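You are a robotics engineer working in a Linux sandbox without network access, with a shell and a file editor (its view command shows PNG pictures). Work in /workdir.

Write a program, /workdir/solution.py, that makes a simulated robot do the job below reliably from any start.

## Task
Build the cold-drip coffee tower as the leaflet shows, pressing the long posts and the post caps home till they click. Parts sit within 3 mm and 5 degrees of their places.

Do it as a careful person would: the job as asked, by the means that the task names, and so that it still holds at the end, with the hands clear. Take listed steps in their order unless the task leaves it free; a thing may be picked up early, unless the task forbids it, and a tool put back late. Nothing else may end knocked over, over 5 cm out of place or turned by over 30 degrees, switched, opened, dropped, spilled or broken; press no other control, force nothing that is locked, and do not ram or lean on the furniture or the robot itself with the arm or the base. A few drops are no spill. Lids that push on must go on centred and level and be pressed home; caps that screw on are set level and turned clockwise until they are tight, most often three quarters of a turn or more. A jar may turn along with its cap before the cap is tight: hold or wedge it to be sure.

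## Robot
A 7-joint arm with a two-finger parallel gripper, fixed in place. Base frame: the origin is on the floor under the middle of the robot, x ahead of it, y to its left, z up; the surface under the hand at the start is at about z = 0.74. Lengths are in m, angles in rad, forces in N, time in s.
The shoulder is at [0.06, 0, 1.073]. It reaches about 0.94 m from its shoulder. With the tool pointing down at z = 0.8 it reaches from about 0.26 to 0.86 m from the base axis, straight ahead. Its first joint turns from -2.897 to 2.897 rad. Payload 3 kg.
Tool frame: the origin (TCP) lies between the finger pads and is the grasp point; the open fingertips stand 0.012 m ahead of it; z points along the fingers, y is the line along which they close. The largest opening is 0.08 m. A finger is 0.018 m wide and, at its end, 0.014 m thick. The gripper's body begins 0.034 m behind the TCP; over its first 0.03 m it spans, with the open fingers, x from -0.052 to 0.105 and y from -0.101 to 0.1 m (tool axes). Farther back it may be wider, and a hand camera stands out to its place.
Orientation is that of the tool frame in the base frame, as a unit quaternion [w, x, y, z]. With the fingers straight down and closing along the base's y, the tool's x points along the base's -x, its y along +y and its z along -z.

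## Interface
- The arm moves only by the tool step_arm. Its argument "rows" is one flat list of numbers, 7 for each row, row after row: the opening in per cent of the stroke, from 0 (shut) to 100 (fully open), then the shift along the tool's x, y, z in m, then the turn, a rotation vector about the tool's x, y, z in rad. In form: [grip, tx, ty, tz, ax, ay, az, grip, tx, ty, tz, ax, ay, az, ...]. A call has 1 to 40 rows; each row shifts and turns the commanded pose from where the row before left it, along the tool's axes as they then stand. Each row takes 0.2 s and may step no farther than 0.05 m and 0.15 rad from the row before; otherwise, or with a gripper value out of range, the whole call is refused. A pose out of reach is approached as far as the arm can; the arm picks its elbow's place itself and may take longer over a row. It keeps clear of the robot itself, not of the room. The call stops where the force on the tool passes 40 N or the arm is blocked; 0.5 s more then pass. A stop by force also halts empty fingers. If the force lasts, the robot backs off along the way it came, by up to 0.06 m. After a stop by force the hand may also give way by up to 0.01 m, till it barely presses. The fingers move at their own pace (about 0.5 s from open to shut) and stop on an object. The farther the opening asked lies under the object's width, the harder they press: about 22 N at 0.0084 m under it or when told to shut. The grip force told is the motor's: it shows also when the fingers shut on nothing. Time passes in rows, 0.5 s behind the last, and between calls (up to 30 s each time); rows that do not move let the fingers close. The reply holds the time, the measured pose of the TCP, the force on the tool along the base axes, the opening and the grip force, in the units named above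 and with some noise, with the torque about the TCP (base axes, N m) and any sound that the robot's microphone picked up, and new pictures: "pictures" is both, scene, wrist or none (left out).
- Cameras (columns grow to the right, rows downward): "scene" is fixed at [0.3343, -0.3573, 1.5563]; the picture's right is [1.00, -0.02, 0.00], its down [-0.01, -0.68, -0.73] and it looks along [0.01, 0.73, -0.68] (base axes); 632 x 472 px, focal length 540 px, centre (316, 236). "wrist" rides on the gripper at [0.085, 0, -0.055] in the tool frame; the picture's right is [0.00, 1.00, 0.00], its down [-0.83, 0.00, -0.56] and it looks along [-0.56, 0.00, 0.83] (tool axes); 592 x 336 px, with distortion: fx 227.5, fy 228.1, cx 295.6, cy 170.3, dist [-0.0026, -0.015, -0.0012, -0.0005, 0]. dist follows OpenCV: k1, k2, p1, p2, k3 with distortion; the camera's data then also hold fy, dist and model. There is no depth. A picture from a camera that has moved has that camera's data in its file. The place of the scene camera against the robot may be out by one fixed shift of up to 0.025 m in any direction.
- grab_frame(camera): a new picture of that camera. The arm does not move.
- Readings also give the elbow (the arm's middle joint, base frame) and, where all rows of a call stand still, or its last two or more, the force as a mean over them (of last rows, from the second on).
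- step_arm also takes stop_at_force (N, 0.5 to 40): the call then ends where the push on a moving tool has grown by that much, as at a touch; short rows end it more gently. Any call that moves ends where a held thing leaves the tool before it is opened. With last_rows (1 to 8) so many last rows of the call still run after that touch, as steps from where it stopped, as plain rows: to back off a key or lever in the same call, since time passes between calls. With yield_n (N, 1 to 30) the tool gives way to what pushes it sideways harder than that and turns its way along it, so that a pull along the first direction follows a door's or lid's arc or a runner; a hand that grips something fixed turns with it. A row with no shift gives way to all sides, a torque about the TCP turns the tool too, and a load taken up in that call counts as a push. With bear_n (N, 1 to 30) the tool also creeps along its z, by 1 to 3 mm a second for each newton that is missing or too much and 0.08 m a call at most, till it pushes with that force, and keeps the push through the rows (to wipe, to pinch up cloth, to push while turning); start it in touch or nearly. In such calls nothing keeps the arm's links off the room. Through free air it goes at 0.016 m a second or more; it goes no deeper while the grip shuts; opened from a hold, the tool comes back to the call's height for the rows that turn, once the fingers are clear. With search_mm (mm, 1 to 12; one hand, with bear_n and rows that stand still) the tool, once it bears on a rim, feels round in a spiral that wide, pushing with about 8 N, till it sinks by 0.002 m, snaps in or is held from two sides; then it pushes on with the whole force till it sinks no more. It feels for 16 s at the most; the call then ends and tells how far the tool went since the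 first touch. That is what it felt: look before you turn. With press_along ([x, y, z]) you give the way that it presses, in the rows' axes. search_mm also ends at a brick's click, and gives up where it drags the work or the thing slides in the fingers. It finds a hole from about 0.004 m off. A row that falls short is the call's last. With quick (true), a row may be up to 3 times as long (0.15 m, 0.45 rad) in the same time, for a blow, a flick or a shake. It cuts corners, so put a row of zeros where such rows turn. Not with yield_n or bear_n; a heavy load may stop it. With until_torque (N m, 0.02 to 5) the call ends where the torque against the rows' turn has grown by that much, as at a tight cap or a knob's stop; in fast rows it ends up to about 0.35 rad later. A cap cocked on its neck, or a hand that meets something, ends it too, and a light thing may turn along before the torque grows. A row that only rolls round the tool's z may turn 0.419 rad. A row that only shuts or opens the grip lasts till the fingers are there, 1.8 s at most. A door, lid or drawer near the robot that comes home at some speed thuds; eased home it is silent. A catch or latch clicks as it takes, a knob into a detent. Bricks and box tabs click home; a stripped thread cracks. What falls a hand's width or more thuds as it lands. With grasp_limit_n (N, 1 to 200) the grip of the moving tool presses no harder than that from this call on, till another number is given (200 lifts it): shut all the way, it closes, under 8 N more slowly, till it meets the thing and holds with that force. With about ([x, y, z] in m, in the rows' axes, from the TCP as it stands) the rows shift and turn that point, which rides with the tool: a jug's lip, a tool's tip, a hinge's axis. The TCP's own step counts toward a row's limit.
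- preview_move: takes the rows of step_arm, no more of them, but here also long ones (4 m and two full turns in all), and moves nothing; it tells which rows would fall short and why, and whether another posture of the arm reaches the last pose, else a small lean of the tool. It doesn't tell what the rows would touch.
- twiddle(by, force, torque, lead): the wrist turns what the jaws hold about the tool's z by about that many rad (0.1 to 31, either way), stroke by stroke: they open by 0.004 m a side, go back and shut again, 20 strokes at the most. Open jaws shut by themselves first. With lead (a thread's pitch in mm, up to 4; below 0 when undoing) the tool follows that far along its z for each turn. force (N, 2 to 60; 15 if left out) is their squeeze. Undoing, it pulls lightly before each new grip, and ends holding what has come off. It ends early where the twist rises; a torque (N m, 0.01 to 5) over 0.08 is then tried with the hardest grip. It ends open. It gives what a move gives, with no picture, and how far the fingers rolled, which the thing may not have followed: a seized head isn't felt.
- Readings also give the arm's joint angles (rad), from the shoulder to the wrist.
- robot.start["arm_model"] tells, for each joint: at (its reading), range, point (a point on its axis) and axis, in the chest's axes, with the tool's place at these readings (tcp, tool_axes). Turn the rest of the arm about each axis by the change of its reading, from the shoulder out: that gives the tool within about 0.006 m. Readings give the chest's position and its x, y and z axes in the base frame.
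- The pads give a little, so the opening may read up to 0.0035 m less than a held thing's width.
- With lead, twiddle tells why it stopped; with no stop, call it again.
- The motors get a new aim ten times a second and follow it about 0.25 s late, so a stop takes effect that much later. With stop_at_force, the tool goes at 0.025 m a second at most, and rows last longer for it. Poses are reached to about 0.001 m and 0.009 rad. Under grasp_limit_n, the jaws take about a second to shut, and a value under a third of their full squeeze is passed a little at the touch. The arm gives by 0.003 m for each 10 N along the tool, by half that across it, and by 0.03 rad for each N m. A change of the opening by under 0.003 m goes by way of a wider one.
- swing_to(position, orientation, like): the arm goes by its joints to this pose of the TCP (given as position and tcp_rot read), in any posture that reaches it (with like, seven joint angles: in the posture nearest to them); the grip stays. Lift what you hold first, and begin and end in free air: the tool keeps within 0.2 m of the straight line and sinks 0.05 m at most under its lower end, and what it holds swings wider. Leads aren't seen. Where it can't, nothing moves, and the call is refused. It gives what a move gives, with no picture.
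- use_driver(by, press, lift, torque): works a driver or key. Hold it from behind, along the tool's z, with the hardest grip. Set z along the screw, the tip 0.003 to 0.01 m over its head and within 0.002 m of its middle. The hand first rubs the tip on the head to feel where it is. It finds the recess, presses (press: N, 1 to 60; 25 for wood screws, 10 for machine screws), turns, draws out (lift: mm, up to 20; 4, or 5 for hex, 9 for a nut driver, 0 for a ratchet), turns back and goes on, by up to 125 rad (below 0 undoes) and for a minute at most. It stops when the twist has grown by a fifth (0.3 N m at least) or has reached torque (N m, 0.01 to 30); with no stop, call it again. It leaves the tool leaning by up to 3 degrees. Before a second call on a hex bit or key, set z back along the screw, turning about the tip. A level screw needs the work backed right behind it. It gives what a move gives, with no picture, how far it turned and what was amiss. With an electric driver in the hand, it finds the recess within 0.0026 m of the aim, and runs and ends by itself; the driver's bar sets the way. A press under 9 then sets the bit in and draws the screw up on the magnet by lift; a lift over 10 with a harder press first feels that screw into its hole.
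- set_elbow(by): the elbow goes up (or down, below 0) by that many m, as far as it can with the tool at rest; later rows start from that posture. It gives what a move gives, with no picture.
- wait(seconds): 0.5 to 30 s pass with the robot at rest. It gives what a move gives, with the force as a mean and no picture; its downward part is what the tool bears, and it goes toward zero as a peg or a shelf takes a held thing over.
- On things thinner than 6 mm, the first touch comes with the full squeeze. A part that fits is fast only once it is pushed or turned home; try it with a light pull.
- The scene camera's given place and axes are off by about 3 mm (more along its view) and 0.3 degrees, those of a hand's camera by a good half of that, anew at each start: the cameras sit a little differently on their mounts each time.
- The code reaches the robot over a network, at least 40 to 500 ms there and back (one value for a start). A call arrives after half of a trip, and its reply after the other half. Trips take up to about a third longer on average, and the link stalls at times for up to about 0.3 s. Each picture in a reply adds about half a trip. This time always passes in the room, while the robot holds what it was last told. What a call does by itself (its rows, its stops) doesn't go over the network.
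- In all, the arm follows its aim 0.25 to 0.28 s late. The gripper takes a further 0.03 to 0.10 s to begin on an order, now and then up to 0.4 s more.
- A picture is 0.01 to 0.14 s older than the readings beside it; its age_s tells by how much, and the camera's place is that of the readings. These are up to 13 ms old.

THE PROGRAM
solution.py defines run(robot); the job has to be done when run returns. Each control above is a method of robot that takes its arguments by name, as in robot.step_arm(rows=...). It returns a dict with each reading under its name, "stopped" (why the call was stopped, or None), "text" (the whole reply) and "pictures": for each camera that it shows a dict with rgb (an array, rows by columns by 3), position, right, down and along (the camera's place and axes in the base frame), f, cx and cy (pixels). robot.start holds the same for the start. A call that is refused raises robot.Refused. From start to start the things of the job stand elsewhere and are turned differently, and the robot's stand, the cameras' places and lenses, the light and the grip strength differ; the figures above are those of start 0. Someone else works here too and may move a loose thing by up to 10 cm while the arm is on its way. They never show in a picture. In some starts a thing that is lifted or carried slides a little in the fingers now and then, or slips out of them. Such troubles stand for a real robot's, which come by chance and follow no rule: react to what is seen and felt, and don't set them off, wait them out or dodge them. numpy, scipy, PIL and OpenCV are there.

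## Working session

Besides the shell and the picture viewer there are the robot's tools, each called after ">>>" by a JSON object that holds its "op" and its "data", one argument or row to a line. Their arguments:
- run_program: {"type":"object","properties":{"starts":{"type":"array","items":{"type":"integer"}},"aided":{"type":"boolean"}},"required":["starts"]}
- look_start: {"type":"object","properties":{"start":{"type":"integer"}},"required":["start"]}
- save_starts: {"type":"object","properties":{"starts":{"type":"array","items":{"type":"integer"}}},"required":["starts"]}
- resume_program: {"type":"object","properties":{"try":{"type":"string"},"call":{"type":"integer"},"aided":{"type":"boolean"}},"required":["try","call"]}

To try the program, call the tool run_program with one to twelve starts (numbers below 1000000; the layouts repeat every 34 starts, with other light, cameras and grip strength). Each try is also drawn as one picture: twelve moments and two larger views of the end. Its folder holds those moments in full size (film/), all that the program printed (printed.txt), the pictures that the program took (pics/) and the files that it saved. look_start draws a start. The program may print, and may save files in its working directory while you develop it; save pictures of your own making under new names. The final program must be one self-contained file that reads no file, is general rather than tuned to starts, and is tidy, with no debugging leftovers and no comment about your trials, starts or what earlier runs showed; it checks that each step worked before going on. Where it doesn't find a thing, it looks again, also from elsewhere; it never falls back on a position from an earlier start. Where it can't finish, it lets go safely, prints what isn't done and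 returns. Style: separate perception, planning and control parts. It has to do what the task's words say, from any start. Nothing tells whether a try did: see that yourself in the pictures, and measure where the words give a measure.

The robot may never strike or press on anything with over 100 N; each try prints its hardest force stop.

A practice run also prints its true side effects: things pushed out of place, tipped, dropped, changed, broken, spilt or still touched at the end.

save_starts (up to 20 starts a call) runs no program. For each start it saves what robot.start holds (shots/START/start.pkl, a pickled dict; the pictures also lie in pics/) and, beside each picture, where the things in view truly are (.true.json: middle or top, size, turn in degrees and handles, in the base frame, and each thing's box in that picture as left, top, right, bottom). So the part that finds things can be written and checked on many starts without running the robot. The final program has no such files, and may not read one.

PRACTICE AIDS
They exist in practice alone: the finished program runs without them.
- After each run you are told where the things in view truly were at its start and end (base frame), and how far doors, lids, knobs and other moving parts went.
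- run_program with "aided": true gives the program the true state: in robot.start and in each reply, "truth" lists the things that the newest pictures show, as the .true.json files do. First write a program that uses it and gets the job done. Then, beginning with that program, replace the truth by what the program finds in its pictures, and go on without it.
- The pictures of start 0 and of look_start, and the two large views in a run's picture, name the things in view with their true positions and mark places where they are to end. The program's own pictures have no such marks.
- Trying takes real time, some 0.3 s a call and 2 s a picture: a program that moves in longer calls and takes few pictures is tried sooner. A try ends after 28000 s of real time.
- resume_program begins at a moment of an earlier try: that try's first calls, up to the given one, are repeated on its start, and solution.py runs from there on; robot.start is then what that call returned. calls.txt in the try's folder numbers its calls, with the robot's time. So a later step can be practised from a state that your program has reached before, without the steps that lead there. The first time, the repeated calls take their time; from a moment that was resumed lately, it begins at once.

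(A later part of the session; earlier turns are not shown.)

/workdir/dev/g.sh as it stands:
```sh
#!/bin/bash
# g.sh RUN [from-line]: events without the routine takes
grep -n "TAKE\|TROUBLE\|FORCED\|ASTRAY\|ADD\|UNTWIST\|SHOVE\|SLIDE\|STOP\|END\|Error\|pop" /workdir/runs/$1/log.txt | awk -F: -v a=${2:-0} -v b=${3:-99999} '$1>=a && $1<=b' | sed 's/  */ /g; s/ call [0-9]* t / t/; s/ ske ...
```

```bash
cd /workdir; cat src/a_geom.py src/b_shape.py src/c_kit.py
```

```text
"""Builds the cold-drip coffee tower in the order of its leaflet.

Sections: geometry, the kit, perception, planning, control, the job.
"""
from contextlib import suppress
from copy import copy
from dataclasses import dataclass, replace
from functools import cached_property, lru_cache
from itertools import chain, combinations, product

import cv2
import numpy as np
from scipy import ndimage
from scipy.spatial import KDTree
from scipy.spatial.distance import cdist
from scipy.spatial.transform import Rotation

# ============================================================== geometry

MM = 1e-3
DEG = np.pi / 180
UP = np.array([0.0, 0.0, 1.0])


def rotation(vector):
    return cv2.Rodrigues(np.asarray(vector, float))[0]


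def turn_of(matrix):
    return Rotation.from_matrix(matrix).as_rotvec()


def norm(v):
    return float(np.vdot(v, v)) ** 0.5


def unit(v):
    v = np.asarray(v, float)
    return v / (max(norm(v), 1e-12) if v.ndim == 1 else np.linalg.norm(v, axis=-1, keepdims=True).clip(1e-12))


def cross(a, b):
    return np.array([a[1] * b[2] - a[2] * b[1], a[2] * b[0] - a[0] * b[2], a[0] * b[1] - a[1] * b[0]])


def wrap(angle, period=2 * np.pi):
    return (angle + period / 2) % period - period / 2


def heading(angle):
    return np.array([np.cos(angle), np.sin(angle), 0.0])


def swing_between(a, b):
    """The least rotation that takes the unit vector a to b."""
    axis = np.cross(a, b)
    return rotation(unit(axis) * np.arctan2(norm(axis), a @ b))


class Pose:
    """A rigid placement: rotation matrix R and origin p."""

    def __init__(self, p=(0, 0, 0), R=None):
        self.p = np.array(p, float)
        self.R = np.eye(3) if R is None else np.array(R, float)

    def __matmul__(self, other):
        return Pose(self.R @ other.p + self.p, self.R @ other.R)

    def __call__(self, points):
        return np.asarray(points) @ self.R.T + self.p

    def inverse(self):
        return Pose(-self.R.T @ self.p, self.R.T)

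    def shifted(self, by):
        return Pose(self.p + by, self.R)

    def nudged(self, six):
        """Shifted and turned in its own axes."""
        return self @ Pose(six[:3], rotation(six[3:6]))

    @property
    def axis(self):
        return self.R[:, 2]

    @property
    def yaw(self):
        return float(np.arctan2(self.R[1, 0], self.R[0, 0]))

    @property
    def lean(self):
        return float(np.arctan2(np.hypot(self.R[0, 2], self.R[1, 2]), self.R[2, 2]))


def standing(point, yaw=0.0):
    return Pose(point, rotation(UP * yaw))


def pointing(point, axis):
    return Pose(point, swing_between(UP, unit(axis + 1e-9 * heading(0))))


def hand_down(yaw, pitch=0.0):
    """The tool pointing down, its camera looking toward yaw; a pitch above zero swings the fingers that way."""
    cy, sy, cp, sp = np.cos(yaw), np.sin(yaw), np.cos(pitch), np.sin(pitch)
    return np.array([[-cy * cp, -sy, cy * sp], [-sy * cp, cy, sy * sp], [-sp, 0, -cp]])


def between(a, b, share):
    return Pose(a.p + share * (b.p - a.p), a.R @ rotation(share * turn_of(a.R.T @ b.R)))


def at_height(pose, z):
    return pose.shifted((z - pose.p[2]) * UP)


def flat(v):
    return np.asarray(v) * [1, 1, 0]


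# ============================================================== the kit

class Lathe:
    """A solid of revolution. Its section is a closed polygon of (radius, height) corners in mm, counter-clockwise.

    Its edges in a picture are its silhouettes and the rings at the corners listed in marks.
    """

    def __init__(self, section, marks=(), centre=(0, 0, 0), clear=False, hollow=False):
        self.corners = np.array(section, float) * MM
        self.marks, self.clear, self.hollow = marks, clear, hollow
        self.centre = np.array(centre, float) * MM
        sides = np.roll(self.corners, -1, 0) - self.corners
        self.normals = unit(np.c_[sides[:, 1], -sides[:, 0]])
        self.low, self.high = self.corners[:, 1].min(), self.corners[:, 1].max()
        self.radius = self.corners[:, 0].max()
        self.cell = 0.25 * MM
        cells = np.round((self.corners - [0, self.low]) / self.cell).astype(np.int32) + [0, 4]
        filled = np.zeros((cells[:, 1].max() + 5, cells[:, 0].max() + 5), np.uint8)
        self.filled = cv2.erode(cv2.fillPoly(filled, [cells], 1), np.ones((3, 3), np.uint8)) > 0

    def hides(self, points, eye):
        """Which of the points lie behind this solid, seen from the eye."""
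        if self.clear or self.hollow:
            return np.zeros(len(points), bool)
        start = points - self.centre
        ray = unit(eye - points)
        flat = np.maximum((ray[:, :2] ** 2).sum(1), 1e-9)
        mid = -(start[:, :2] * ray[:, :2]).sum(1) / flat
        half = np.sqrt(np.maximum(mid ** 2 - ((start[:, :2] ** 2).sum(1) - self.radius ** 2) / flat, 0))
        rise = np.where(np.abs(ray[:, 2]) < 1e-6, 1e-6, ray[:, 2])
        ends = np.sort([(self.low - start[:, 2]) / rise, (self.high - start[:, 2]) / rise], 0)
        first = np.maximum(np.maximum(mid - half, ends[0]), 0)
        last = np.minimum(np.minimum(mid + half, ends[1]), np.linalg.norm(eye - points, axis=1))
        hidden = np.zeros(len(points), bool)
        met = last > first
        along = first[met, None] + (last - first)[met, None] * np.linspace(0.02, 0.98, 24)
        path = start[met, None] + along[..., None] * ray[met, None]
        row = np.clip((path[..., 2] - self.low) / self.cell + 4.5, 0, self.filled.shape[0] - 1).astype(int)
        col = np.clip(np.hypot(path[..., 0], path[..., 1]) / self.cell + 0.5, 0, self.filled.shape[1] - 1).astype(int)
        hidden[met] = self.filled[row, col].any(1)
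        return hidden

    def edges(self, eye, spacing):
        """Points on the edges seen from the eye, their tangents and the outward directions there."""
        eye = eye - self.centre
        found = []
        for i, (r, z) in enumerate(self.corners):
            before, after = self.normals[i - 1], self.normals[i]
            r1, z1 = self.corners[(i + 1) % len(self.corners)]
            convex = before[0] * after[1] - before[1] * after[0] > 0
            if r > 0 and (i in self.marks or (convex and not self.hollow)):
                angle = np.linspace(0, 2 * np.pi, max(12, int(2 * np.pi * r / spacing)), endpoint=False)
                out = np.c_[np.cos(angle), np.sin(angle), 0 * angle]
                ring = r * out + z * UP
                facing = [((n[0] * out + n[1] * UP) * (eye - ring)).sum(1) > 0 for n in (before, after)]
                keep = facing[0] ^ facing[1]
                if i in self.marks:
                    keep = facing[0] | facing[1] | self.clear
                both = before + after
                found.append((ring[keep], np.cross(UP, out)[keep], (both[0] * out + both[1] * UP)[keep]))
            if after[0] > 0.05 and max(r, r1) > 0 and not self.hollow:
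                cosine = (r + after[1] / after[0] * (z - eye[2])) / max(np.hypot(*eye[:2]), 1e-9)
                if abs(cosine) < 1:
                    for side in (-1, 1):
                        out = heading(np.arctan2(eye[1], eye[0]) + side * np.arccos(cosine))
                        a, b = r * out + z * UP, r1 * out + z1 * UP
                        count = max(1, int(norm(np.cross(b - a, unit(eye - a))) / spacing))
                        line = a + (np.arange(count)[:, None] + 0.5) / count * (b - a)
                        found.append((line, np.tile(unit(b - a), (count, 1)),
                                      np.tile(after[0] * out + after[1] * UP, (count, 1))))
        points, tangents, outward = (np.vstack(column) for column in zip(*found))
        return points + self.centre, tangents, outward


def solid(*outer, **options):
    """A lathe that is filled up to its axis, from its outer corners, bottom to top."""
    return Lathe([*outer, (0, outer[-1][1]), (0, outer[0][1])], **options)


def bore(radius, top, centre):
    """The mouth of a hole."""
    return Lathe([(radius + 1, top), (radius, top), (radius, top - 1)], marks=(1,), centre=centre, hollow=True)


@dataclass
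class Hold:
    """Where the fingers take a part, in mm: how low on it they reach, its width there, and how far off its axis."""
    height: float
    width: float
    offset: float = 0


@dataclass(eq=False)
class Kind:
    """One sort of part. Its measures are in mm, heights counted from its foot.

    rings are circles (radius, height) that stand out in a picture from above, and
    patches are areas (inner radius, outer radius, height, tint) of a known colour.
    """
    name: str
    count: int
    lathes: list
    patches: list
    rings: list = ()
    usual: float = 0    # the score that its rings and patches usually reach
    raised: float = 0   # how far its foot stands over the table before it is used
    entry: float = 0    # how deep it sinks into its seat
    holds: tuple = ()   # for when it stands upright
    spare: tuple = ()   # more holds, for when it has fallen over

    @property
    def height(self):
        return max(lathe.high for lathe in self.lathes)

    @property
    def radius(self):
        return max(lathe.radius for lathe in self.lathes)

    @property
    def stands(self):
        """Whether it can stand on the table by itself."""
        return self.corners[0, 0] > 8 * MM

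    @property
    def tints(self):
        return {tint for *_, tint in self.patches}

    @cached_property
    def corners(self):
        return np.vstack([lathe.corners for lathe in self.lathes if not lathe.hollow])

    def hull(self, count):
        """Rings of that many points round its corners."""
        return np.array([r * heading(2 * np.pi * k / count) + z * UP for r, z in self.corners if r for k in range(count)])


# Tints against the white table: lightness, red over blue, and green over both, as logarithms.
WALNUT, CORK, BRASS = (-1.22, 0.47, -0.04), (-0.47, 0.57, 0.05), (-0.6, 0.9, 0.25)
BLACK, STEEL, MESH = (-1.5, -0.06, -0.02), (-0.59, -0.05, -0.01), (-0.24, 0.04, 0.01)
GLASS, DEEP_GLASS, COLLAR = (-0.22, -0.05, 0.02), (-0.41, -0.04, 0.02), (-1.0, -0.04, 0.0)

SOCKETS = np.array([66 * heading(k * 120 * DEG) for k in range(3)])

BASE = Kind('tower base', 1,
            [Lathe([(84, 3), (84, 22), (39.8, 22), (39.8, 17), (0, 17), (0, 3)]), *(bore(5.1, 22, s) for s in SOCKETS)],
            rings=[(84, 20), (39, 20)], usual=0.55, patches=[(44, 78, 20, WALNUT), (0, 34, 20, CORK)])
SHELF = Kind('round shelf', 2,
             [Lathe([(84, 0), (84, 12), (28.3, 12), (28.3, 0)]), *(bore(5.7, 12, s) for s in SOCKETS)],
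             rings=[(84, 8), (28, 8)], usual=0.68, patches=[(34, 78, 8, WALNUT)], holds=(Hold(2.5, 55.7, -56.2), Hold(2.5, 55.7, 56.2)), entry=25)
LONG_POST = Kind('long post', 3,
                 [solid((3.8, 0), (5, 1.5), (5, 13), (10, 13), (10, 164), (5, 164), (5, 187), (3.3, 189))],
                 patches=[(0, 5, 45, WALNUT), (0, 5, 95, WALNUT), (0, 5, 155, WALNUT)],
                 raised=5, entry=13, holds=(Hold(165, 10),), spare=tuple(Hold(z, 20) for z in (16, 40, 65, 90, 115, 143)))
SHORT_POST = Kind('short post', 3,
                  [solid((10, 0), (10, 16), (10, 106), (5, 106), (5, 127), (3.3, 129), marks=(1,))],
                  patches=[(0, 5, 32, WALNUT), (0, 5, 82, WALNUT)],
                  raised=18, entry=13, holds=(Hold(108, 10),), spare=tuple(Hold(z, 20) for z in (4, 25, 45, 65, 86)))
NEEDLE = Kind('valve needle', 1, [solid((0.5, 0), (3, 8), (3, 108), (8, 108), (8, 126.5), (6.5, 127.5))],
              patches=[(0, 5, 116, BRASS)], raised=4, entry=107, holds=(Hold(111, 16),),
              spare=tuple(Hold(z, 6) for z in (30, 60, 88)))
CAP = Kind('post cap', 3, [solid((10, 0), (10, 17), (5.6, 22))],
           rings=[(10, 8)], usual=0.25, patches=[(0, 7, 8, BRASS)], holds=(Hold(3, 20),), entry=11)
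FILTER = Kind('filter disc', 1, [solid((21, 0), (22, 1.5), (22, 5), (2.5, 5), (2.5, 45), (7, 45), (7, 57.5))],
              rings=[(22, 4), (7, 50)], usual=0.26, patches=[(8, 18, 4, MESH)], holds=(Hold(51, 14),), entry=67)
SHOWER_LID = Kind('shower lid', 1,
                  [Lathe([(22, 0), (23, 1.5), (23, 7), (28, 7), (28, 19), (25, 19), (21, 3), (0, 3), (0, 0)], marks=(5,))],
                  rings=[(24.5, 20)], usual=0.55, patches=[(0, 20, 14, STEEL)], holds=(Hold(8, 56),), entry=7)
FUNNEL_LID = Kind('funnel lid', 1, [solid((20, 0), (22, 2), (22, 8), (27.8, 8), (27.8, 19), (26.8, 20))],
                  rings=[(28, 14)], usual=0.65, patches=[(0, 23, 14, BLACK)], holds=(Hold(9, 55),), entry=8)
FLASK_LID = Kind('flask lid', 1, [solid((20, 0), (22, 2), (22, 8), (28.8, 8), (28.8, 19), (27.8, 20)), bore(4.5, 20, (0, 0, 0))],
                 rings=[(29, 14)], usual=0.62, patches=[(7, 24, 14, WALNUT)], holds=(Hold(9, 57),), entry=8)
CARAFE = Kind('glass carafe', 1,
              [solid((36, 0), (38.8, 3), (38.8, 52), (32, 70), (25.8, 86.3), (25.8, 105), marks=(5,), clear=True)],
              rings=[(38, 4), (38.8, 50), (25, 100)], usual=0.35, patches=[(0, 30, 50, GLASS)], holds=(Hold(91, 51.6),), entry=5)
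CYLINDER = Kind('grounds cylinder', 1,
                [Lathe([(34, 17.6), (34, 25.3), (27.6, 25.3), (27.6, 17.6)]),
                 solid((27.5, 25.3), (27.5, 74.6), marks=(1,), clear=True)],
                rings=[(34, 20), (27, 75)], usual=0.33, patches=[(28, 33, 20, COLLAR), (0, 20, 50, DEEP_GLASS)],
                entry=17.5, holds=(Hold(58, 55),), spare=(Hold(28, 55), Hold(43, 55)))
FLASK = Kind('water flask', 1,
             [Lathe([(34.1, 15.3), (34.1, 21), (27.5, 21), (27.5, 15.3)]),
              solid((27.7, 21), (33.5, 27), (41.2, 38), (45.7, 48), (45.5, 58), (44.1, 68), (36.4, 78), (27.2, 87.7),
                    (27.2, 104.6), marks=(8,), clear=True)],
             rings=[(34, 20), (45.7, 50), (26.5, 100)], usual=0.26, patches=[(0, 38, 50, GLASS)], holds=(Hold(90, 54.4),), entry=15.3)

KINDS = [BASE, SHELF, LONG_POST, SHORT_POST, FLASK, CARAFE, CYLINDER,
         FUNNEL_LID, FLASK_LID, SHOWER_LID, FILTER, NEEDLE, CAP]
RACK_SLOTS = [(LONG_POST, -38, 56), (LONG_POST, 22, 56), (LONG_POST, 82, 56),
              (SHORT_POST, -56, 0), (SHORT_POST, 0, 0), (SHORT_POST, 56, 0), (NEEDLE, 109, 0)]
# The rack as upright columns (u, v, top, radius): its plate, the pins for the short posts and the boss for the needle.
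RACK_TOP = np.array([*((u, 28, 18, 50) for u in np.linspace(-28, 82, 6)),
                     *((27 + u * (105 - r), 28 + v * (50 - r), 18, r) for u in (-1, 1) for v in (-1, 1) for r in (6, 20)),
                     *((u, 0, 30, 4.5) for u in (-56, 0, 56)), (109, 0, 52, 9)])
TABLE = 0.74
STROKE = 0.08
UPRIGHT = 12 * DEG


@dataclass(eq=False)
class Part:
    kind: Kind
    pose: Pose            # of its foot
    slot: tuple = None    # its place in the rack, while it stands there
    staged: bool = False  # whether the hand has already put it in a better place

    @property
    def middle(self):
        return self.pose(UP * self.kind.height / 2)

    @property
    def upright(self):
        return self.pose.lean < UPRIGHT

    @property
    def lowest(self):
        return self.pose.p[2] + (self.kind.corners @ [-np.sin(self.pose.lean), np.cos(self.pose.lean)]).min()


def racked(rack, slots):
    return [Part(kind, rack @ Pose(np.array([u, v, kind.raised]) * MM), (kind, u, v)) for kind, u, v in slots]


@dataclass
class Step:
    """One line of the leaflet: a kind goes on the part that guides it, its foot that many mm over the table."""
    kind: Kind
    guide: Kind
    height: float
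    socket: bool = False
    clicks: bool = False
    drop: float = 1.5   # how far over its seat it is let go, to settle by its own weight


LEAFLET = [*[Step(LONG_POST, BASE, 9.5, socket=True, clicks=True, drop=3)] * 3,
           Step(CARAFE, BASE, 17.2),
           Step(FUNNEL_LID, CARAFE, 114.2),
           Step(SHELF, LONG_POST, 172.5),
           Step(CYLINDER, SHELF, 166.5),
           Step(FILTER, CYLINDER, 174, drop=18),
           Step(SHOWER_LID, CYLINDER, 234.5),
           *[Step(SHORT_POST, SHELF, 184.2, socket=True)] * 3,
           Step(SHELF, SHORT_POST, 289.8),
           *[Step(CAP, SHELF, 301.5, socket=True, clicks=True, drop=0)] * 3,
           Step(FLASK, SHELF, 285.7),
           Step(FLASK_LID, FLASK, 382.3),
           Step(NEEDLE, FLASK_LID, 295)]


def steps_left(tower):
    left = list(LEAFLET)
    for part in tower[1:]:
        left.remove(next(step for step in left if step.kind is part.kind))
    return left


def seats(step, tower):
    """The free places in the tower for the part of this step."""
    guides = [part.pose for part in tower if part.kind is step.guide]
    yaw = tower[0].pose.yaw
    if step.kind is SHELF:
        places = [np.mean([post.p for post in guides], 0)]
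        yaw += np.mean([wrap(np.arctan2(*(post.p - places[0])[1::-1]) - yaw, 120 * DEG) for post in guides])
    else:
        places = guides[-1](SOCKETS * MM) if step.socket else [guides[-1].p]
    poses = [standing(flat(place) + (TABLE + step.height * MM) * UP, yaw) for place in places]
    return [pose for pose in poses if not any(part.kind is step.kind and norm(part.pose.p - pose.p) < 0.02 for part in tower)]


def sits_at(part, pose):
    return norm(part.pose.p - pose.p) < 2.7 * MM and part.pose.lean < 4 * DEG
```

```bash
cd /workdir; cat src/d_view.py; cat dev/debug.py dev/drop.py dev/plan.py dev/t.py dev/P.py dev/ed.py dev/astray.py
```

```text
# ============================================================== perception

class View:
    """A picture with its camera. A hand camera's view also knows the tool's pose and the fingers in it."""

    def __init__(self, picture, tool=None, opening=None, correction=np.zeros(6)):
        left, _, right = np.linalg.svd(np.array([picture['right'], picture['down'], picture['along']]).T)
        self.given = Pose(picture['position'], left @ right)
        self.camera = self.given.nudged(correction)
        self.tool, self.opening = tool, opening
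        self.focal = np.array([picture['f'], picture.get('fy', picture['f'])])
        self.middle = np.array([picture['cx'], picture['cy']])
        self.dist = np.array(picture.get('dist', np.zeros(5)), float)
        self.rgb = np.asarray(picture['rgb'])
        self.usable = np.zeros(self.rgb.shape[:2], np.uint8)
        self.usable[3:-3, 3:-3] = 1
        if tool is not None:
            self.mask_fingers()

    @cached_property
    def light(self):
        return cv2.GaussianBlur((np.float32(self.rgb) / 255) ** 1.7, (0, 0), 0.7)

    @cached_property
    def tint(self):
        """Each pixel's colour against the white of the table."""
        colours = np.float32(self.rgb[self.usable > 0])
        level = colours.sum(1)
        white = np.median(colours[level >= np.percentile(level, 75)], 0)
        ratio = np.log((cv2.GaussianBlur(np.float32(self.rgb), (0, 0), 0.8) + 1) / (white + 1))
        return (ratio @ np.array([[1 / 3, 1, -0.5], [1 / 3, 0, 1], [1 / 3, -1, -0.5]])).astype(np.float32)

    def mask_fingers(self):
        to_camera = self.camera.inverse() @ self.tool
        pad = [(x, y, z) for x in (-10, 10) for y in (0, 16) for z in (-8, 10.5)]
        shank = [(x, y, z) for x in (-12, 12) for y, z in ((8, -4), (17, -4), (12, -22), (29, -22), (12, -40), (29, -40))]
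        for side in (-1, 1):
            for piece in (pad, shank):
                corners = (np.array(piece) * MM + [0, self.opening / 2, 0]) * [1, side, 1]
                hull = cv2.convexHull(self.pixels(to_camera(corners)).round().astype(np.int32))
                cv2.fillConvexPoly(self.usable, hull, 0)

    def pixels(self, q):
        """Pixels of points given in the camera's axes. Points far outside the field land outside the picture."""
        xy = q[..., :2] / np.maximum(q[..., 2:], 1e-3)
        x, y = xy[..., 0], xy[..., 1]
        r = np.minimum(x * x + y * y, 3.0)
        k1, k2, p1, p2, k3 = self.dist
        gain = 1 + r * (k1 + r * (k2 + r * k3))
        inside = x * x + y * y < 3.0
        bent = np.stack([x * gain + inside * (2 * p1 * x * y + p2 * (r + 2 * x * x)),
                         y * gain + inside * (2 * p2 * x * y + p1 * (r + 2 * y * y))], -1)
        return bent * self.focal + self.middle

    def project(self, points):
        return self.pixels(self.camera.inverse()(points))

    def rays(self, pixels):
        matrix = np.array([[self.focal[0], 0, self.middle[0]], [0, self.focal[1], self.middle[1]], [0, 0, 1]])
        xy = cv2.undistortPoints(np.array(pixels, float).reshape(-1, 1, 2), matrix, self.dist)[:, 0]
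        return unit(np.c_[xy, np.ones(len(xy))] @ self.camera.R.T)

    def sees(self, pixels):
        return sample(self.usable, pixels, cv2.INTER_NEAREST) > 0


def sample(image, pixels, how=cv2.INTER_LINEAR):
    """The image's values at an array of pixels of any shape."""
    flat = np.clip(pixels.reshape(-1, 2), -1e4, 1e4).astype(np.float32)
    count = len(flat)
    grid = np.resize(flat, (count // 1024 + 1, 1024, 2)) if count else np.zeros((1, 1, 2), np.float32)
    values = cv2.remap(image, grid, None, how)
    return values.reshape(-1, *image.shape[2:])[:count].reshape(*pixels.shape[:-1], *image.shape[2:])


@dataclass
class Trace:
    """A shape's expected edge points in one view, and where the picture has an edge near each."""
    points: np.ndarray
    normals: np.ndarray
    pixels: np.ndarray
    found: np.ndarray = None
    strength: np.ndarray = None


def outline(view, lathes, in_camera, screens=(), gap=2.5):
    """The visible edge points of lathes that have the given pose in the camera's axes.

    screens are pairs (lathes, pose in the camera's axes) of other things that may stand in front.
    """
    eye = in_camera.inverse().p
    spacing = gap * max(norm(eye - lathes[0].centre - UP * lathes[0].high / 2), 0.06) / view.focal[0]
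    points, tangents, outward = (np.vstack(c) for c in zip(*(lathe.edges(eye, spacing) for lathe in lathes)))
    keep = view.sees(view.pixels(in_camera(points)))
    for lathe in lathes:
        keep[keep] = ~lathe.hides(points[keep], eye)
    for others, pose in screens:
        there = pose.inverse()
        for lathe in others:
            keep[keep] = ~lathe.hides((there @ in_camera)(points[keep]), there.p)
    points, tangents, outward = points[keep], tangents[keep], outward[keep]
    pixels = view.pixels(in_camera(points))
    along = unit(view.pixels(in_camera(points + 1e-4 * tangents)) - pixels)
    normals = np.c_[along[:, 1], -along[:, 0]]
    flip = ((view.pixels(in_camera(points + 1e-4 * outward)) - pixels) * normals).sum(1) < 0
    normals[flip] *= -1
    keep = view.sees(pixels + 2 * normals) & view.sees(pixels - 2 * normals)
    return Trace(points[keep], normals[keep], pixels[keep])


def match_edges(view, trace, reach):
    """Finds the clearest edge across each point of the trace, within reach pixels."""
    steps = np.arange(-reach - 1.5, reach + 1.51, 0.5)
    along = trace.normals[:, ::-1] * [1, -1]
    spots = trace.pixels[:, None] + steps[:, None] * trace.normals[:, None]
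    profile = sum(sample(view.light, spots + k * along[:, None], cv2.INTER_CUBIC) for k in (-0.8, 0.8)) / 2
    level = 1.2 * (np.maximum(profile.mean(1, keepdims=True), 0) + 0.03) ** 0.7
    slope = np.linalg.norm((profile[:, 4:] - profile[:, :-4]) / level, axis=2)
    slope *= view.sees(spots[:, 4:]) & view.sees(spots[:, :-4])
    middle, offsets = slope[:, 1:-1], steps[3:-3]
    peak = (middle >= slope[:, :-2]) & (middle > slope[:, 2:]) & (slope[:, :-2] > 0) & (slope[:, 2:] > 0)
    best = np.argmax(peak * np.sqrt(middle) * np.exp(-0.5 * (offsets / reach) ** 2), 1)
    rows = np.arange(len(best))
    a, b, c = (slope[rows, best + k] for k in range(3))
    offset = offsets[best] + 0.25 * (a - c) / np.minimum(a - 2 * b + c, -1e-9) * peak[rows, best]
    trace.found = trace.pixels + offset[:, None] * trace.normals
    trace.strength = b * peak[rows, best]


FAINT_EDGE = 0.035


@dataclass
class Fit:
    """The parameters found, and for each edge point: its miss in pixels, how that changes with each, and the edge's strength."""
    x: np.ndarray
    miss: np.ndarray
    slopes: np.ndarray
    strength: np.ndarray

    @property
    def count(self):
        return len(self.miss)

    @property
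    def support(self):
        """The share of the points that lie on an edge."""
        return np.sum((np.abs(self.miss) < 1.0) & (self.strength > FAINT_EDGE)) / max(self.count, 1)

    def witnesses(self, shift):
        """How many more points speak for the fit than against it, of those that this shift would move."""
        moved = np.clip((np.abs(self.slopes[:, :3] @ shift) - 0.15) / 0.4, 0, 1)
        return moved @ (np.exp(-(self.miss ** 2)) * np.clip((self.strength - 0.02) / 0.1, 0, 1) - 0.3)


def fit_edges(sightings, sigma, reaches):
    """Finds the parameters for which modelled edges lie on the pictures' edges.

    A sighting is (view, lathes, placing, screens); placing(x) is the lathes' pose in the camera's axes.
    sigma is the spread expected of each parameter. One more, by how much the edges look too far out, is added.
    """
    sigma = np.append(sigma, 0.5)
    x = np.zeros(len(sigma))

    def misses(x):
        return np.concatenate([((view.pixels(placing(x[:-1])(t.points)) - t.found) * t.normals).sum(1) + x[-1]
                               for (view, _, placing, _), t in zip(sightings, traces)])

    for reach in reaches:
        traces = [outline(view, lathes, placing(x[:-1]), screens) for view, lathes, placing, screens in sightings]
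        if sum(len(t.points) for t in traces) < 8:
            return Fit(x[:-1], np.zeros(0), np.zeros((0, len(x))), np.zeros(0))
        for (view, *_), trace in zip(sightings, traces):
            trace.pixels += x[-1] * trace.normals
            match_edges(view, trace, reach)
        strength = np.concatenate([t.strength for t in traces])
        trust = np.clip((strength - FAINT_EDGE) / 0.15, 0, 1)
        miss = misses(x)
        slopes = np.array([(misses(x + 1e-3 * step) - miss) / 1e-3 for step in np.diag(sigma)]).T
        move = np.zeros(len(x))
        for scale in np.geomspace(reach, max(0.25 * reach, 0.45), 5):
            weight = trust / (1 + ((miss + slopes @ move) / scale) ** 2) ** 2
            normal = slopes.T @ (weight[:, None] * slopes) + np.eye(len(x))
            move = -np.linalg.solve(normal, slopes.T @ (weight * miss) + x / sigma)
        x = x + move * sigma
    return Fit(x[:-1], miss + slopes @ move, slopes / sigma, strength)


# ---- development logging
import pickle as _pk, sys as _sys, time as _time, traceback as _tb, functools as _ft
np.set_printoptions(precision=1, suppress=True, linewidth=200)
_S = dict(n=0, calls=0, depth=0, b=None, log=None)
def _log(*a): print(*a, file=_S['log'])
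def _wrap(owner, name, after):
    get = (lambda: owner[name]) if isinstance(owner, dict) else (lambda: getattr(owner, name))
    f = get()
    def g(*a, **k):
        r = f(*a, **k); after(r, *a, **k); return r
    owner.__setitem__(name, g) if isinstance(owner, dict) else setattr(owner, name, g)
def _before(owner, name, before):
    f = getattr(owner, name)
    def g(*a, **k):
        before(*a, **k); return f(*a, **k)
    setattr(owner, name, g)
def _mm(p): return (p - [0, 0, TABLE]) * 1e3
def _desc(p): return '%s %s lean %.0f to %.0f%s' % (p.kind.name, _mm(p.pose.p), p.pose.lean / DEG, np.arctan2(p.pose.axis[1], p.pose.axis[0]) / DEG, ' slot' * bool(p.slot))
def _state(b):
    P = lambda p: (p.kind.name, p.pose.p, p.pose.R, p.slot and p.slot[1:])
    return dict(tower=[P(p) for p in b.bench.tower], loose=[P(p) for p in b.bench.loose], held=b.held and P(b.held), clutter=b.bench.clutter, corr=b.correction,
                rack=b.bench.rack and (b.bench.rack.p, b.bench.rack.R), spots=b.bench.spots, slots=[(k.name, u, v) for k, u, v in b.bench.slots], clicks=b.arm.clicks)
def _view(v, b, *a):
    p = dict(b.arm.reply['pictures']['wrist']); p['png'] = cv2.imencode('.png', p.pop('rgb'))[1]
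    v.n = _S['n']; _S['n'] += 1
    _pk.dump(dict(p, tcp=b.arm.tool.p, R=b.arm.tool.R, w=b.arm.opening, state=_state(b), call=_S['calls'], truth=b.arm.reply.get('truth')), open(f'v{v.n:03d}.pkl', 'wb'))
_wrap(Builder, 'view', _view)
_note = Arm.note
def _n(self, reply):
    _note(self, reply); _S['calls'] += 1
    for l in reply['text'].splitlines():
        if l.startswith('heard:'): _log('      HEARD', l[6:], 'net', self.clicks, 'call', _S['calls'] - 1, 'F', self.force, 'z %.1f' % ((self.tool.p[2] - TABLE) * 1e3))
    if (reply['stopped'] and 'as was asked' not in reply['text'] or 'out of reach' in reply['text']) and not _S.get('elbow'): _log('      STOP call', _S['calls'] - 1, [l for l in reply['text'].splitlines() if l.split(':')[0] not in ('t', 'tcp_rot', 'torque', 'elbow', 'chest position', 'chest axes')])
Arm.note = _n
def _loc(r, views, parts, *a, **k):
    if len(views) == 1: _log(f'    v{getattr(views[0], "n", -1)} locate', parts[0].kind.name if len(parts) == 1 else f'tower{len(parts)}', r[1].x * 1e3, 'sup %.2f n %d' % (r[1].support, r[1].count))
_wrap(globals(), 'locate', _loc)
_wrap(globals(), 'fit_in_hand', lambda r, v, kind, g, sp, reaches: reaches[0] != 7 and _log(f'    v{v.n} inhand', 'firm' if sp[2] < .001 else 'loose', r[1].x * 1e3, 'foot', (r[0].p - g.p) * 1e3, 'sup %.2f n %d w %.1f' % (r[1].support, r[1].count, v.opening * 1e3)))
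_wrap(globals(), 'slide_in_hand', lambda r, v, kind, g: norm(r) > 0 and _log(f'    v{v.n}', 'SLIDE' if norm(r) > .002 else 'slide', r * 1e3))
_before(Builder, 'shove', lambda b, part: _log('  SHOVE', _desc(part)))
_wrap(globals(), 'find_astray', lambda r, views, kind, *a: _log('  ASTRAY', kind.name, 'views', [v.n for v in views], '->', r and _desc(r)))
def _corr(r, arm, pose, share=1.0): _S.setdefault('res', []).append('%.1f/%.0f' % (norm((pose.p - arm.tool.p) * [1, 1, .5]) * 1e3, norm(turn_of(pose.R @ arm.tool.R.T)) * 1e3))
_wrap(Arm, 'correct', _corr)
_wrap(Arm, 'settle_at', lambda *a: _log('    settle', *_S.pop('res', [])))
def _can(r, arm, poses): _log('    preview', r); _S['calls'] += 1
_wrap(Arm, 'can_follow', _can)
_wrap(globals(), 'calibrate', lambda r, *a: _log('calibrate', r[0] * 1e3, 'base', r[1].p * 1e3, 'sup %.2f' % r[2].support))
def _feel(r, arm, shift, force, *a, **k):
    b = _S['b']
    if r or (b.held and shift[2] < 0 and force != 5) or force > 5:
        _log('    feel %.0f mm %.1f N' % (shift[2] * 1e3, force), 'touch' if r else 'free', 'F', arm.force, 'w %.1f' % (arm.opening * 1e3), *(('foot', _mm((arm.tool @ b.held.pose).p)) if b.held else ('tip', _mm(arm.tool([0, 0, FINGERTIP])))))
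_wrap(Arm, 'feel', _feel)
def _t(b, way):
    a, c = way.take.on(way.part), way.put.on(Part(way.part.kind, way.goal))
    _log(f'TAKE {way.part.kind.name} call {_S["calls"] - 1} t {b.arm.reply["t"]:.0f} at', _mm(way.part.pose.p), 'lean %.0f pitch %.0f->%.0f turn %.0f->%.0f hold %d skew %.0f cost %.1f goal' % (way.part.pose.lean / DEG, way.take.pitch / DEG, way.put.pitch / DEG, attitude(a)[0] / DEG, attitude(c)[0] / DEG, way.take.hold.offset or way.take.hold.height, way.take.skew / DEG, way.cost), _mm(way.goal.p), 'lean %.0f' % (way.goal.lean / DEG))
_before(Builder, 'take', _t)
_wrap(Bench, 'take_in', lambda r, bench, chart, *a, **k: _log('  take_in', len(chart.views), 'views; missing', [k.name for k in bench.missing()]))
_wrap(Bench, 'check', lambda r, bench, views, place: _log('  CHECK views', [v.n for v in views], 'at', _mm(place), 'missing', [k.name for k in bench.missing()]))
_wrap(Bench, 'follow_tower', lambda r, bench, views: _log('  follow_tower', r, _mm(bench.tower[0].pose.p)))
_wrap(Bench, 'add', lambda r, bench, part: _log('  ADD', _desc(part)))
_ti = Trouble.__init__
def _tinit(self, *a):
    _ti(self, *a); _log('  TROUBLE', a, 'call', _S['calls'] - 1)
Trouble.__init__ = _tinit
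_before(Builder, 'press', lambda b, part, forces, clicks: _log('  PRESS', part.kind.name, _mm(part.pose(UP * part.kind.height)), forces))
_wrap(Builder, '__init__', lambda r, b, robot: _S.update(b=b))
_run = run
def run(robot):
    _S['log'] = open('log.txt', 'w', buffering=1); t = _time.process_time()
    try: _run(robot)
    except Exception: _log(_tb.format_exc()); print('EXCEPTION')
    finally:
        b = _S['b']; _pk.dump(_state(b), open('state_end.pkl', 'wb')); _log('END cpu %.0f s, t %.0f, calls %d, tower %d, clicks %d' % (_time.process_time() - t, b.arm.reply['t'], _S['calls'], len(b.bench.tower), b.arm.clicks))
def _re(arm):
    j = arm.reply['joint angles']; d = (arm_joints(arm.tool)[1][2] - arm.reply['elbow'][2]) * 1e3
    _S['elbow'] = 1
    if d > 25 or abs(j[2]) > 1.2: _log('    elbow low %.0f' % d, np.array(j))
_before(Arm, 'raise_elbow', _re)
_wrap(Arm, 'raise_elbow', lambda *a: _S.update(elbow=0))
_wrap(Arm, 'swing_to', lambda r, arm, pose: _log('    UNTWIST', np.array(arm.reply['joint angles'])))

# ---- forced drops (development only)
import os as _os, re as _rx, json as _js
_start = int((_rx.findall(r'start(\d+)', _os.getcwd()) or [-1])[-1])
_plan = _js.load(open('/workdir/dev/drops.json')).get(str(_start), {})
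_drops, _stop, _count = [tuple(d) for d in _plan.get('drops', [])], _plan.get('stop'), {}
class _Done(Exception): pass
_take0, _travel0, _advance0 = Builder.take, Builder.travel, Builder.advance
def _take(b, way):
    _count[way.part.kind.name] = _count.get(way.part.kind.name, 0) + 1
    _take0(b, way)
def _travel(b, *goals):
    goal = next(g for g in goals if b.route_to(g) or g is goals[-1])
    hit = [d for d in _drops if b.held and d[0] == b.held.kind.name and d[1] == _count[d[0]]]
    if hit:
        _drops.remove(hit[0]); poses = b.route_to(goal); steps = b.arm.steps(poses[:-1], 0.04)
        k = max(int(hit[0][2] * len(steps)), 0)
        if k > 3: b.arm.move(*steps[:k - 3])
        rows = b.arm.rows(steps[max(k - 3, 0):k + 3])
        for i in range(7 * min(k, 2), len(rows), 7): rows[i] = min(100, (b.way.take.hold.width + 12) / .8)
        b.arm.note(b.arm.robot.step_arm(rows=rows)); b.arm.aim = b.arm.tool
        b.arm.set_jaws(0); _log('  FORCED DROP', hit[0], _mm(b.arm.tool.p))
        raise Dropped('the part slipped out of the fingers')
    _travel0(b, *goals)
def _advance(b, step):
    if _stop and len(b.bench.tower) >= _stop: raise _Done()
    _advance0(b, step)
Builder.take, Builder.travel, Builder.advance = _take, _travel, _advance
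_build0 = Builder.build
def _build(b):
    try: _build0(b)
    except _Done: pass
Builder.build = _build
SETBACKS = _plan.get('setbacks', 6)
_run1 = run
def run(robot):
    if not _plan: return print('no plan', _os.getcwd())
    _run1(robot)
_survey0, _advance1, _hid = Builder.survey, Builder.advance, []
def _survey(b):
    _survey0(b)
    if 'tangent' in _plan:
        B = b.bench; part = next(p for p in B.loose if p.kind is SHORT_POST); c = B.tower[0].pose.p
        F = imagined(B, gone=[p for p in B.loose if p.kind not in (CAP, FLASK, FLASK_LID, NEEDLE)]); F.tower = list(B.tower)
        for step in LEAFLET[:11]: F.tower.append(Part(step.kind, seats(step, F.tower)[0]))
        for a, s in product(np.arange(0, 360, 30) * DEG + azimuth(c), (1, -1)):
            t = s * heading(a + np.pi / 2); pose = pointing(c + _plan['tangent'] * MM * heading(a) + .01 * UP - .0645 * t, t); laid = Part(SHORT_POST, pose)
            if clearances(np.c_[pose(np.linspace(0, .129, 9)[:, None] * UP), [.01] * 9], obstacles(B)).min() < .004 or can_take(laid, imagined(F, come=[laid])): continue
            way = b.choose(transfers(part, pose, B))
            if way and next(shoves(laid, imagined(F, come=[laid])), None):
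                b.take(way); b.set_down(way.goal, way.put); _hid.append(B.clutter); B.clutter = np.vstack([B.clutter, columns_of([B.loose.pop()])]); _log('  TANGENT laid'); break
def _advance2(b, step):
    if _hid and len(b.bench.tower) == 12: b.bench.clutter = _hid.pop()
    _advance1(b, step)
Builder.survey, Builder.advance = _survey, _advance2
import sys,time; sys.path.insert(0,'/workdir/dev')
from P import *
import os
def hull_spots(B):
    C=Chart([],B.tower[0].pose.p,.7); C.laid=lambda *a:(np.zeros((C.size,C.size)),np.zeros((C.size,C.size))); return C.table_points(B.parts)
def seen_spots(run,B):
    corr=loadv(run,20).state['corr']; V=[loadv(run,n) for n in list(range(7))+list(range(7,17,2))+[17,18,19]]
    for v in V: v.camera=v.given.nudged(corr)
    return Chart(V,B.tower[0].pose.p,.7).table_points(loadv(run,20).tower+loadv(run,20).loose)
def bench_of(s):
    f=f'/workdir/dev/bench/{s%34}.pkl'
    T=fulltruth(s); B=Bench(); b=T['tower base'][0]; B.tower=[Part(BASE,standing(b.p,b.yaw+90*DEG))]
    B.rack=standing(flat(T['short post'][1].p)+UP*TABLE,T['short post'][1].yaw); B.loose=racked(B.rack,RACK_SLOTS)
    for k in KINDS[1:]:
        if not k.raised: B.loose+=[Part(k,standing(P.p,P.yaw+90*DEG)) for P in T[k.name]]
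    if os.path.exists(f):
        d=pickle.load(open(f,'rb')); B.clutter=d['clutter']; B.loose=[p for p in B.loose if p.kind is not CAP]+[Part(CAP,standing(p)) for n,p in d['parts'] if n=='post cap']
    B.spots=hull_spots(B)
    while sum(p.kind is CAP for p in B.loose)<3: B.loose.append(Part(CAP,standing(free_poses(Part(CAP,Pose()),[Pose()],B,1)[0].p)))
    return B
def bench_from(run,n):
    v=loadv(run,n); st=v.state; B=Bench(); B.tower,B.loose=v.tower,v.loose; B.clutter=st['clutter']; B.spots=st['spots'] if np.shape(st['spots'])[1]==4 else seen_spots(run,B); B.rack=Pose(*st['rack']); B.slots=[(KN[k],u,w) for k,u,w in st['slots']]
    return B
def nm(k): return k.name[:2]+k.name.split()[1][:2]
class Dry(Builder):
    """The job's logic with no robot."""
    def __init__(s,B): s.bench=B; s.changed=True; s.held=None; s.o=[]; s.arm=type('A',(),dict(clicks=99))(); s.tall=[]
    def choose(s,ways): return next(iter(ways),None)
    def take(s,way):
        s.bench.remove(way.part); s.way=way; g=way.path[0].inverse()@way.part.pose
        top=max((p@g).p[2] for p in way.path)-TABLE; s.tall.append(top) if way.part.kind is LONG_POST else 0
        s.tag=f'{nm(way.part.kind)}:{way.take.pitch/DEG:.0f}'+(f'>{way.put.pitch/DEG:.0f}h{way.take.hold.height:.0f}' if not way.part.upright else '')+f'/{way.cost:.0f}'
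    def set_down(s,goal,grip,slot=None): s.bench.add(Part(s.way.part.kind,goal)); s.o.append(('LAY ' if goal.lean>1 else 'STAND ')+s.tag)
    def fit(s,step,way):
        s.bench.tower.append(Part(step.kind,way.goal.shifted(-step.drop*MM*UP)))
        if abs(way.take.pitch)>.4 or way.cost>25 or not way.part.upright: s.o.append(s.tag)
    def shove(s,part):
        for _,tool,end in shoves(part,s.bench):
            shift=end.p-tool.p
            s.o.append('SHOVE %.0f pitch %.0f'%(norm(shift)*1e3,attitude(tool)[1]/DEG)); part.pose=part.pose.shifted(shift-unit(shift)*.018); s.changed=True; return True
        return False
    def review(s,p): s.changed=True
    def search(s): pass
    def press(s,*a): pass
    def secure(s): pass
    def go(s,stop=20):
        t=time.time()
        try:
            for _ in range(40):
                if len(s.bench.tower)<stop: s.advance(steps_left(s.bench.tower)[0])
        except (Trouble,Lost) as e: s.o.append(f'FAIL {e}')
        return ', '.join(s.o)+' | '+' '.join('%.0f'%(z*1e3) for z in s.tall)+' | %.0fs'%(time.time()-t)
if __name__=='__main__':
  for s in map(int,sys.argv[1:]):
    B=bench_of(s); print(s,'r%.2f'%outreach(B.tower[0].pose.p),Dry(B).go(),flush=True)
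exec(open('/workdir/dev/P.py').read())
ims=[]
for a in sys.argv[1:]:
    run,ns=a.split(':')
    ims+=[bgr(loadv(run,int(n))) for n in ns.split(',')]
tile(ims,3)
import pickle,sys,os
_src=''.join(open('/workdir/src/'+f).read() for f in sorted(os.listdir('/workdir/src')) if f.endswith('.py'))
exec(compile(_src,'all','exec'))
def load(f):
    c=pickle.load(open(f,'rb'))
    return View(c,Pose(c['tcp'],c['R']),c.get('w',.08)) if 'dist' in c else View(c)
def draw(view,traces,sc=3,pad=25,gam=.75):
    px=np.vstack([t.pixels for t in traces]); lo=np.maximum(px.min(0)-pad,0).astype(int); hi=(px.max(0)+pad).astype(int)
    im=np.clip((view.rgb/255)**gam*270,0,255).astype('uint8')[lo[1]:hi[1],lo[0]:hi[0],::-1]
    im=cv2.resize(im,None,fx=sc,fy=sc,interpolation=cv2.INTER_CUBIC)
    for t in traces:
        for i,p in enumerate(t.pixels):
            ok=t.found is None or (t.strength[i]>FAINT_EDGE and norm(t.found[i]-p)<1)
            cv2.circle(im,tuple(np.round(((p-lo+.5)*sc-.5)*16).astype(int)),16,(0,255,0) if ok else (0,0,255),-1,cv2.LINE_AA,4)
    return im
def tile(ims,cols,out='/workdir/view/a.png',maxw=1800):
    h=max(i.shape[0] for i in ims);w=max(i.shape[1] for i in ims)
    ims=[cv2.copyMakeBorder(i,0,h-i.shape[0],0,w-i.shape[1],0) for i in ims]
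    while len(ims)%cols: ims.append(ims[0]*0)
    m=np.vstack([np.hstack(ims[i:i+cols]) for i in range(0,len(ims),cols)])
    if m.shape[1]>maxw: m=cv2.resize(m,None,fx=maxw/m.shape[1],fy=maxw/m.shape[1],interpolation=cv2.INTER_AREA)
    cv2.imwrite(out,m)
np.set_printoptions(precision=2,suppress=True,linewidth=170)
import json
KN={k.name:k for k in KINDS}
def truth(s):
    T={}
    for f in ('scene','wrist'):
        for t in json.load(open(f'/workdir/shots/{s%34}/pics/000_{f}.true.json'))['things']:
            L=T.setdefault(t['name'],[]); P=standing([*t['centre'][:2],t['foot_top_z'][0]],t['yaw']*DEG)
            if all(norm(P.p-Q.p)>.005 for Q in L): L.append(P)
    return T
def fulltruth(s):
    T=truth(s); src=T.get('short post') or []
    yaw=(src or T['valve needle'])[0].yaw
    R=standing([0,0,0],yaw)
    if 'valve needle' in T: o=flat(T['valve needle'][0].p)-R([.109,0,0])
    else:
        m=sorted(src,key=lambda P:P.p@heading(yaw)); o=flat(m[1].p) if len(m)==3 else None
    if o is not None:
        f=lambda u,v,z:standing(o+R([u*MM,v*MM,0])+UP*z,yaw)
        T['short post']=[f(u,0,.758) for u in(-56,0,56)]; T['long post']=[f(u,56,.745) for u in(-38,22,82)]; T['valve needle']=[f(109,0,.744)]
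    return T
def loadv(run,n):
    c=pickle.load(open(f'/workdir/runs/{run}/v{n:03d}.pkl','rb')); c['rgb']=cv2.imdecode(c['png'],1)
    st=c['state']; v=View(c,Pose(c['tcp'],c['R']),c['w'],st['corr'])
    P=lambda n,p,R,s: Part(KN[n],Pose(p,R),s and (KN[n],*s))
    v.tower=[P(*x) for x in st['tower']]; v.loose=[P(*x) for x in st['loose']]; v.held=st['held'] and P(*st['held']); v.state=st
    return v
def bgr(v): return v.rgb[...,::-1].astype('uint8').copy()
_fe=fit_edges; _me=match_edges; _tr=[]
def match_edges(view,trace,reach): _me(view,trace,reach); _tr.append(trace)
def fit_edges(sightings,sigma,reaches):
    _tr.clear(); f=_fe(sightings,sigma,reaches); f.traces=_tr[-len(sightings):] if f.count else []; return f
def sub(f, a, b, n=1):
    f='/workdir/src/'+f; s=open(f).read(); assert s.count(a)>=1, (f,a); open(f,'w').write(s.replace(a,b) if n==0 else s.replace(a,b,n))
def between(f, a, z, b):
    f='/workdir/src/'+f; s=open(f).read(); i=s.index(a); j=s.index(z,i) if z else len(s); open(f,'w').write(s[:i]+b+s[j:])
exec(open('/workdir/dev/P.py').read())
import time,re
def one(run,ns,kind=None,half=.25):
    V=[loadv(run,n) for n in ns]; v=V[-1]
    B=Bench(); B.tower,B.loose=v.tower,v.loose
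    out=[]
    for k in ([KN[kind]] if kind else B.missing()):
        mid=np.mean([x.tool.p for x in V],0); t=time.time()
        G=stray_guesses(V,k,B.parts,mid,half,max(p.middle[2] for p in B.tower)+.12); t1=time.time()
        p=find_astray(V,k,B.parts,G); t2=time.time()
        if p:
            q,f=locate_freely(V,p,B.parts,1e-5,1e-5,(1.5,))
            r=np.argmin([norm(g.p-p.pose.p)+norm(g(UP*k.height)-p.pose(UP*k.height)) for g in G])
            print(run,ns,k.name,'mid',(p.middle-[0,0,TABLE])*1e3,'lean %.0f to %.0f sup %.2f n %d; guess %d of %d, %.1f+%.1f s'%(p.pose.lean/DEG,np.arctan2(*p.pose.axis[1::-1])/DEG,f.support,f.count,r,len(G),t1-t,t2-t1))
            out+=[cv2.resize(im,None,fx=300/max(im.shape),fy=300/max(im.shape)) for im in [draw(x,[tr],3,15) for x,tr in zip(V,f.traces) if len(tr.pixels)>3]][:3]
        else: print(run,ns,k.name,'NONE',len(G),'%.1f+%.1f s'%(t1-t,t2-t1))
    return out
if __name__=='__main__':
    ims=[]
    for a in sys.argv[1:]:
        run,ns=a.split(':'); ims+=one(run,[int(n) for n in ns.split(',')])
    if ims: tile(ims,6)
```

```bash
cd /workdir; dev/g.sh 033_start87 | tail -30; grep -n "STOP" runs/033_start87/log.txt | head -3 | cut -c1-900
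```

```text
88: !! arm was stopped (out of reach) @ 155
94:TAKE funnel lid t444 at [297.8 -48.9 0. ] turn 12->-9 hold 9 cost 18.4 goal [544.5 -56.7 115.7]
96: STOP call 166 ['position: [0.2989, -0.0492, 0.941]', 'contact_force: [0.0, 0.3, 0.5]', 'grip_width: 0.0726', 'gripper_force: 0.1', 'joint angles: [-1.192, -1.723, 1.2
97: !! arm was stopped (out of reach) @ 166
99: UNTWIST [-0.2 -0.3 0. 1.9 0. 1.5 -0. ]
104:TAKE funnel lid t494 at [297.9 -49. 0. ] turn 12->-9 hold 9 cost 18.4 goal [544.5 -56.7 115.7]
106: STOP call 180 ['position: [0.2995, -0.0502, 0.9355]', 'contact_force: [0.7, -0.5, -0.2]', 'grip_width: 0.0729', 'gripper_force: 0.0', 'joint angles: [-1.196, -1.724,
107: !! arm was stopped (out of reach) @ 180
109: UNTWIST [-0.2 -0.3 0. 1.9 0. 1.5 -0. ]
114:TAKE funnel lid t545 at [297.9 -48.9 0. ] turn 12->-9 hold 9 cost 18.4 goal [544.5 -56.7 115.7]
116: STOP call 194 ['position: [0.2977, -0.051, 0.9405]', 'contact_force: [-0.2, 1.1, 0.7]', 'grip_width: 0.0737', 'gripper_force: 0.2', 'joint angles: [-1.199, -1.717, 1
117: !! arm was stopped (out of reach) @ 194
119: UNTWIST [-0.2 -0.3 0. 1.9 0. 1.5 0. ]
124:TAKE funnel lid t596 at [297.9 -48.9 0. ] turn 12->-9 hold 9 cost 18.4 goal [544.5 -56.7 115.7]
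126: STOP call 208 ['position: [0.2993, -0.0478, 0.9366]', 'contact_force: [-0.4, -0.1, 0.6]', 'grip_width: 0.0733', 'gripper_force: 0.2', 'joint angles: [-1.196, -1.723,
127: !! arm was stopped (out of reach) @ 208
129: UNTWIST [-0.2 -0.3 0. 1.9 0. 1.5 -0. ]
134:TAKE funnel lid t648 at [298. -49. 0.] turn 12->-9 hold 9 cost 18.4 goal [544.5 -56.7 115.7]
136: STOP call 222 ['position: [0.3003, -0.0476, 0.9349]', 'contact_force: [0.3, 0.1, -0.3]', 'grip_width: 0.0731', 'gripper_force: 0.1', 'joint angles: [-1.19, -1.724, 1
137: !! arm was stopped (out of reach) @ 222
139: UNTWIST [-0.2 -0.3 0. 1.9 0. 1.5 -0. ]
144:TAKE funnel lid t700 at [298. -49. 0.] turn 12->-9 hold 9 cost 18.4 goal [544.5 -56.7 115.7]
146: STOP call 236 ['position: [0.2995, -0.049, 0.9362]', 'contact_force: [-0.8, -0.1, 1.4]', 'grip_width: 0.073', 'gripper_force: 0.0', 'joint angles: [-1.197, -1.721, 1
147: !! arm was stopped (out of reach) @ 236
149: UNTWIST [-0.2 -0.3 0. 1.9 0. 1.5 0. ]
154:TAKE funnel lid t752 at [298. -48.9 0. ] turn 12->-9 hold 9 cost 18.4 goal [544.5 -56.7 115.7]
156: STOP call 250 ['position: [0.2996, -0.0498, 0.9363]', 'contact_force: [0.7, 0.0, -0.9]', 'grip_width: 0.0728', 'gripper_force: 0.0', 'joint angles: [-1.201, -1.719, 
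157: !! arm was stopped (out of reach) @ 250
159: UNTWIST [-0.2 -0.3 0. 1.9 0. 1.5 0. ]
161:END cpu 103 s, t 783, calls 255, tower 5, clicks 3
87:      STOP call 155 ['position: [0.2994, -0.0488, 0.9561]', 'contact_force: [0.3, -0.3, 0.2]', 'grip_width: 0.0728', 'gripper_force: 0.1', 'joint angles: [0.696, -1.485, -1.093, 3.03, -1.08, 1.536, 0.597]', "out of reach, approached as far as the arm can: row 8 (row 8: the arm would meet the robot's body; short by 0.004 m and 0.0 rad)", "joints allow a turn about the tool's z of: [1.396, 0.0]"]
96:      STOP call 166 ['position: [0.2989, -0.0492, 0.941]', 'contact_force: [0.0, 0.3, 0.5]', 'grip_width: 0.0726', 'gripper_force: 0.1', 'joint angles: [-1.192, -1.723, 1.241, 3.033, 1.257, 1.756, -1.084]', 'out of reach, approached as far as the arm can: row 13 (row 13: joint 2, 4 at its end (1 is at the shoulder); short by 0.006 m and 0.0 rad)', "joints allow a turn about the tool's z of: [3.142, -2.443]"]
106:      STOP call 180 ['position: [0.2995, -0.0502, 0.9355]', 'contact_force: [0.7, -0.5, -0.2]', 'grip_width: 0.0729', 'gripper_force: 0.0', 'joint angles: [-1.196, -1.724, 1.267, 3.033, 1.278, 1.754, -1.093]', 'out of reach, approached as far as the arm can: row 14 (row 14: joint 2, 4 at its end (1 is at the shoulder); short by 0.006 m and 0.0 rad)', "joints allow a turn about the tool's z of: [3.142, -2.443]"]
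```

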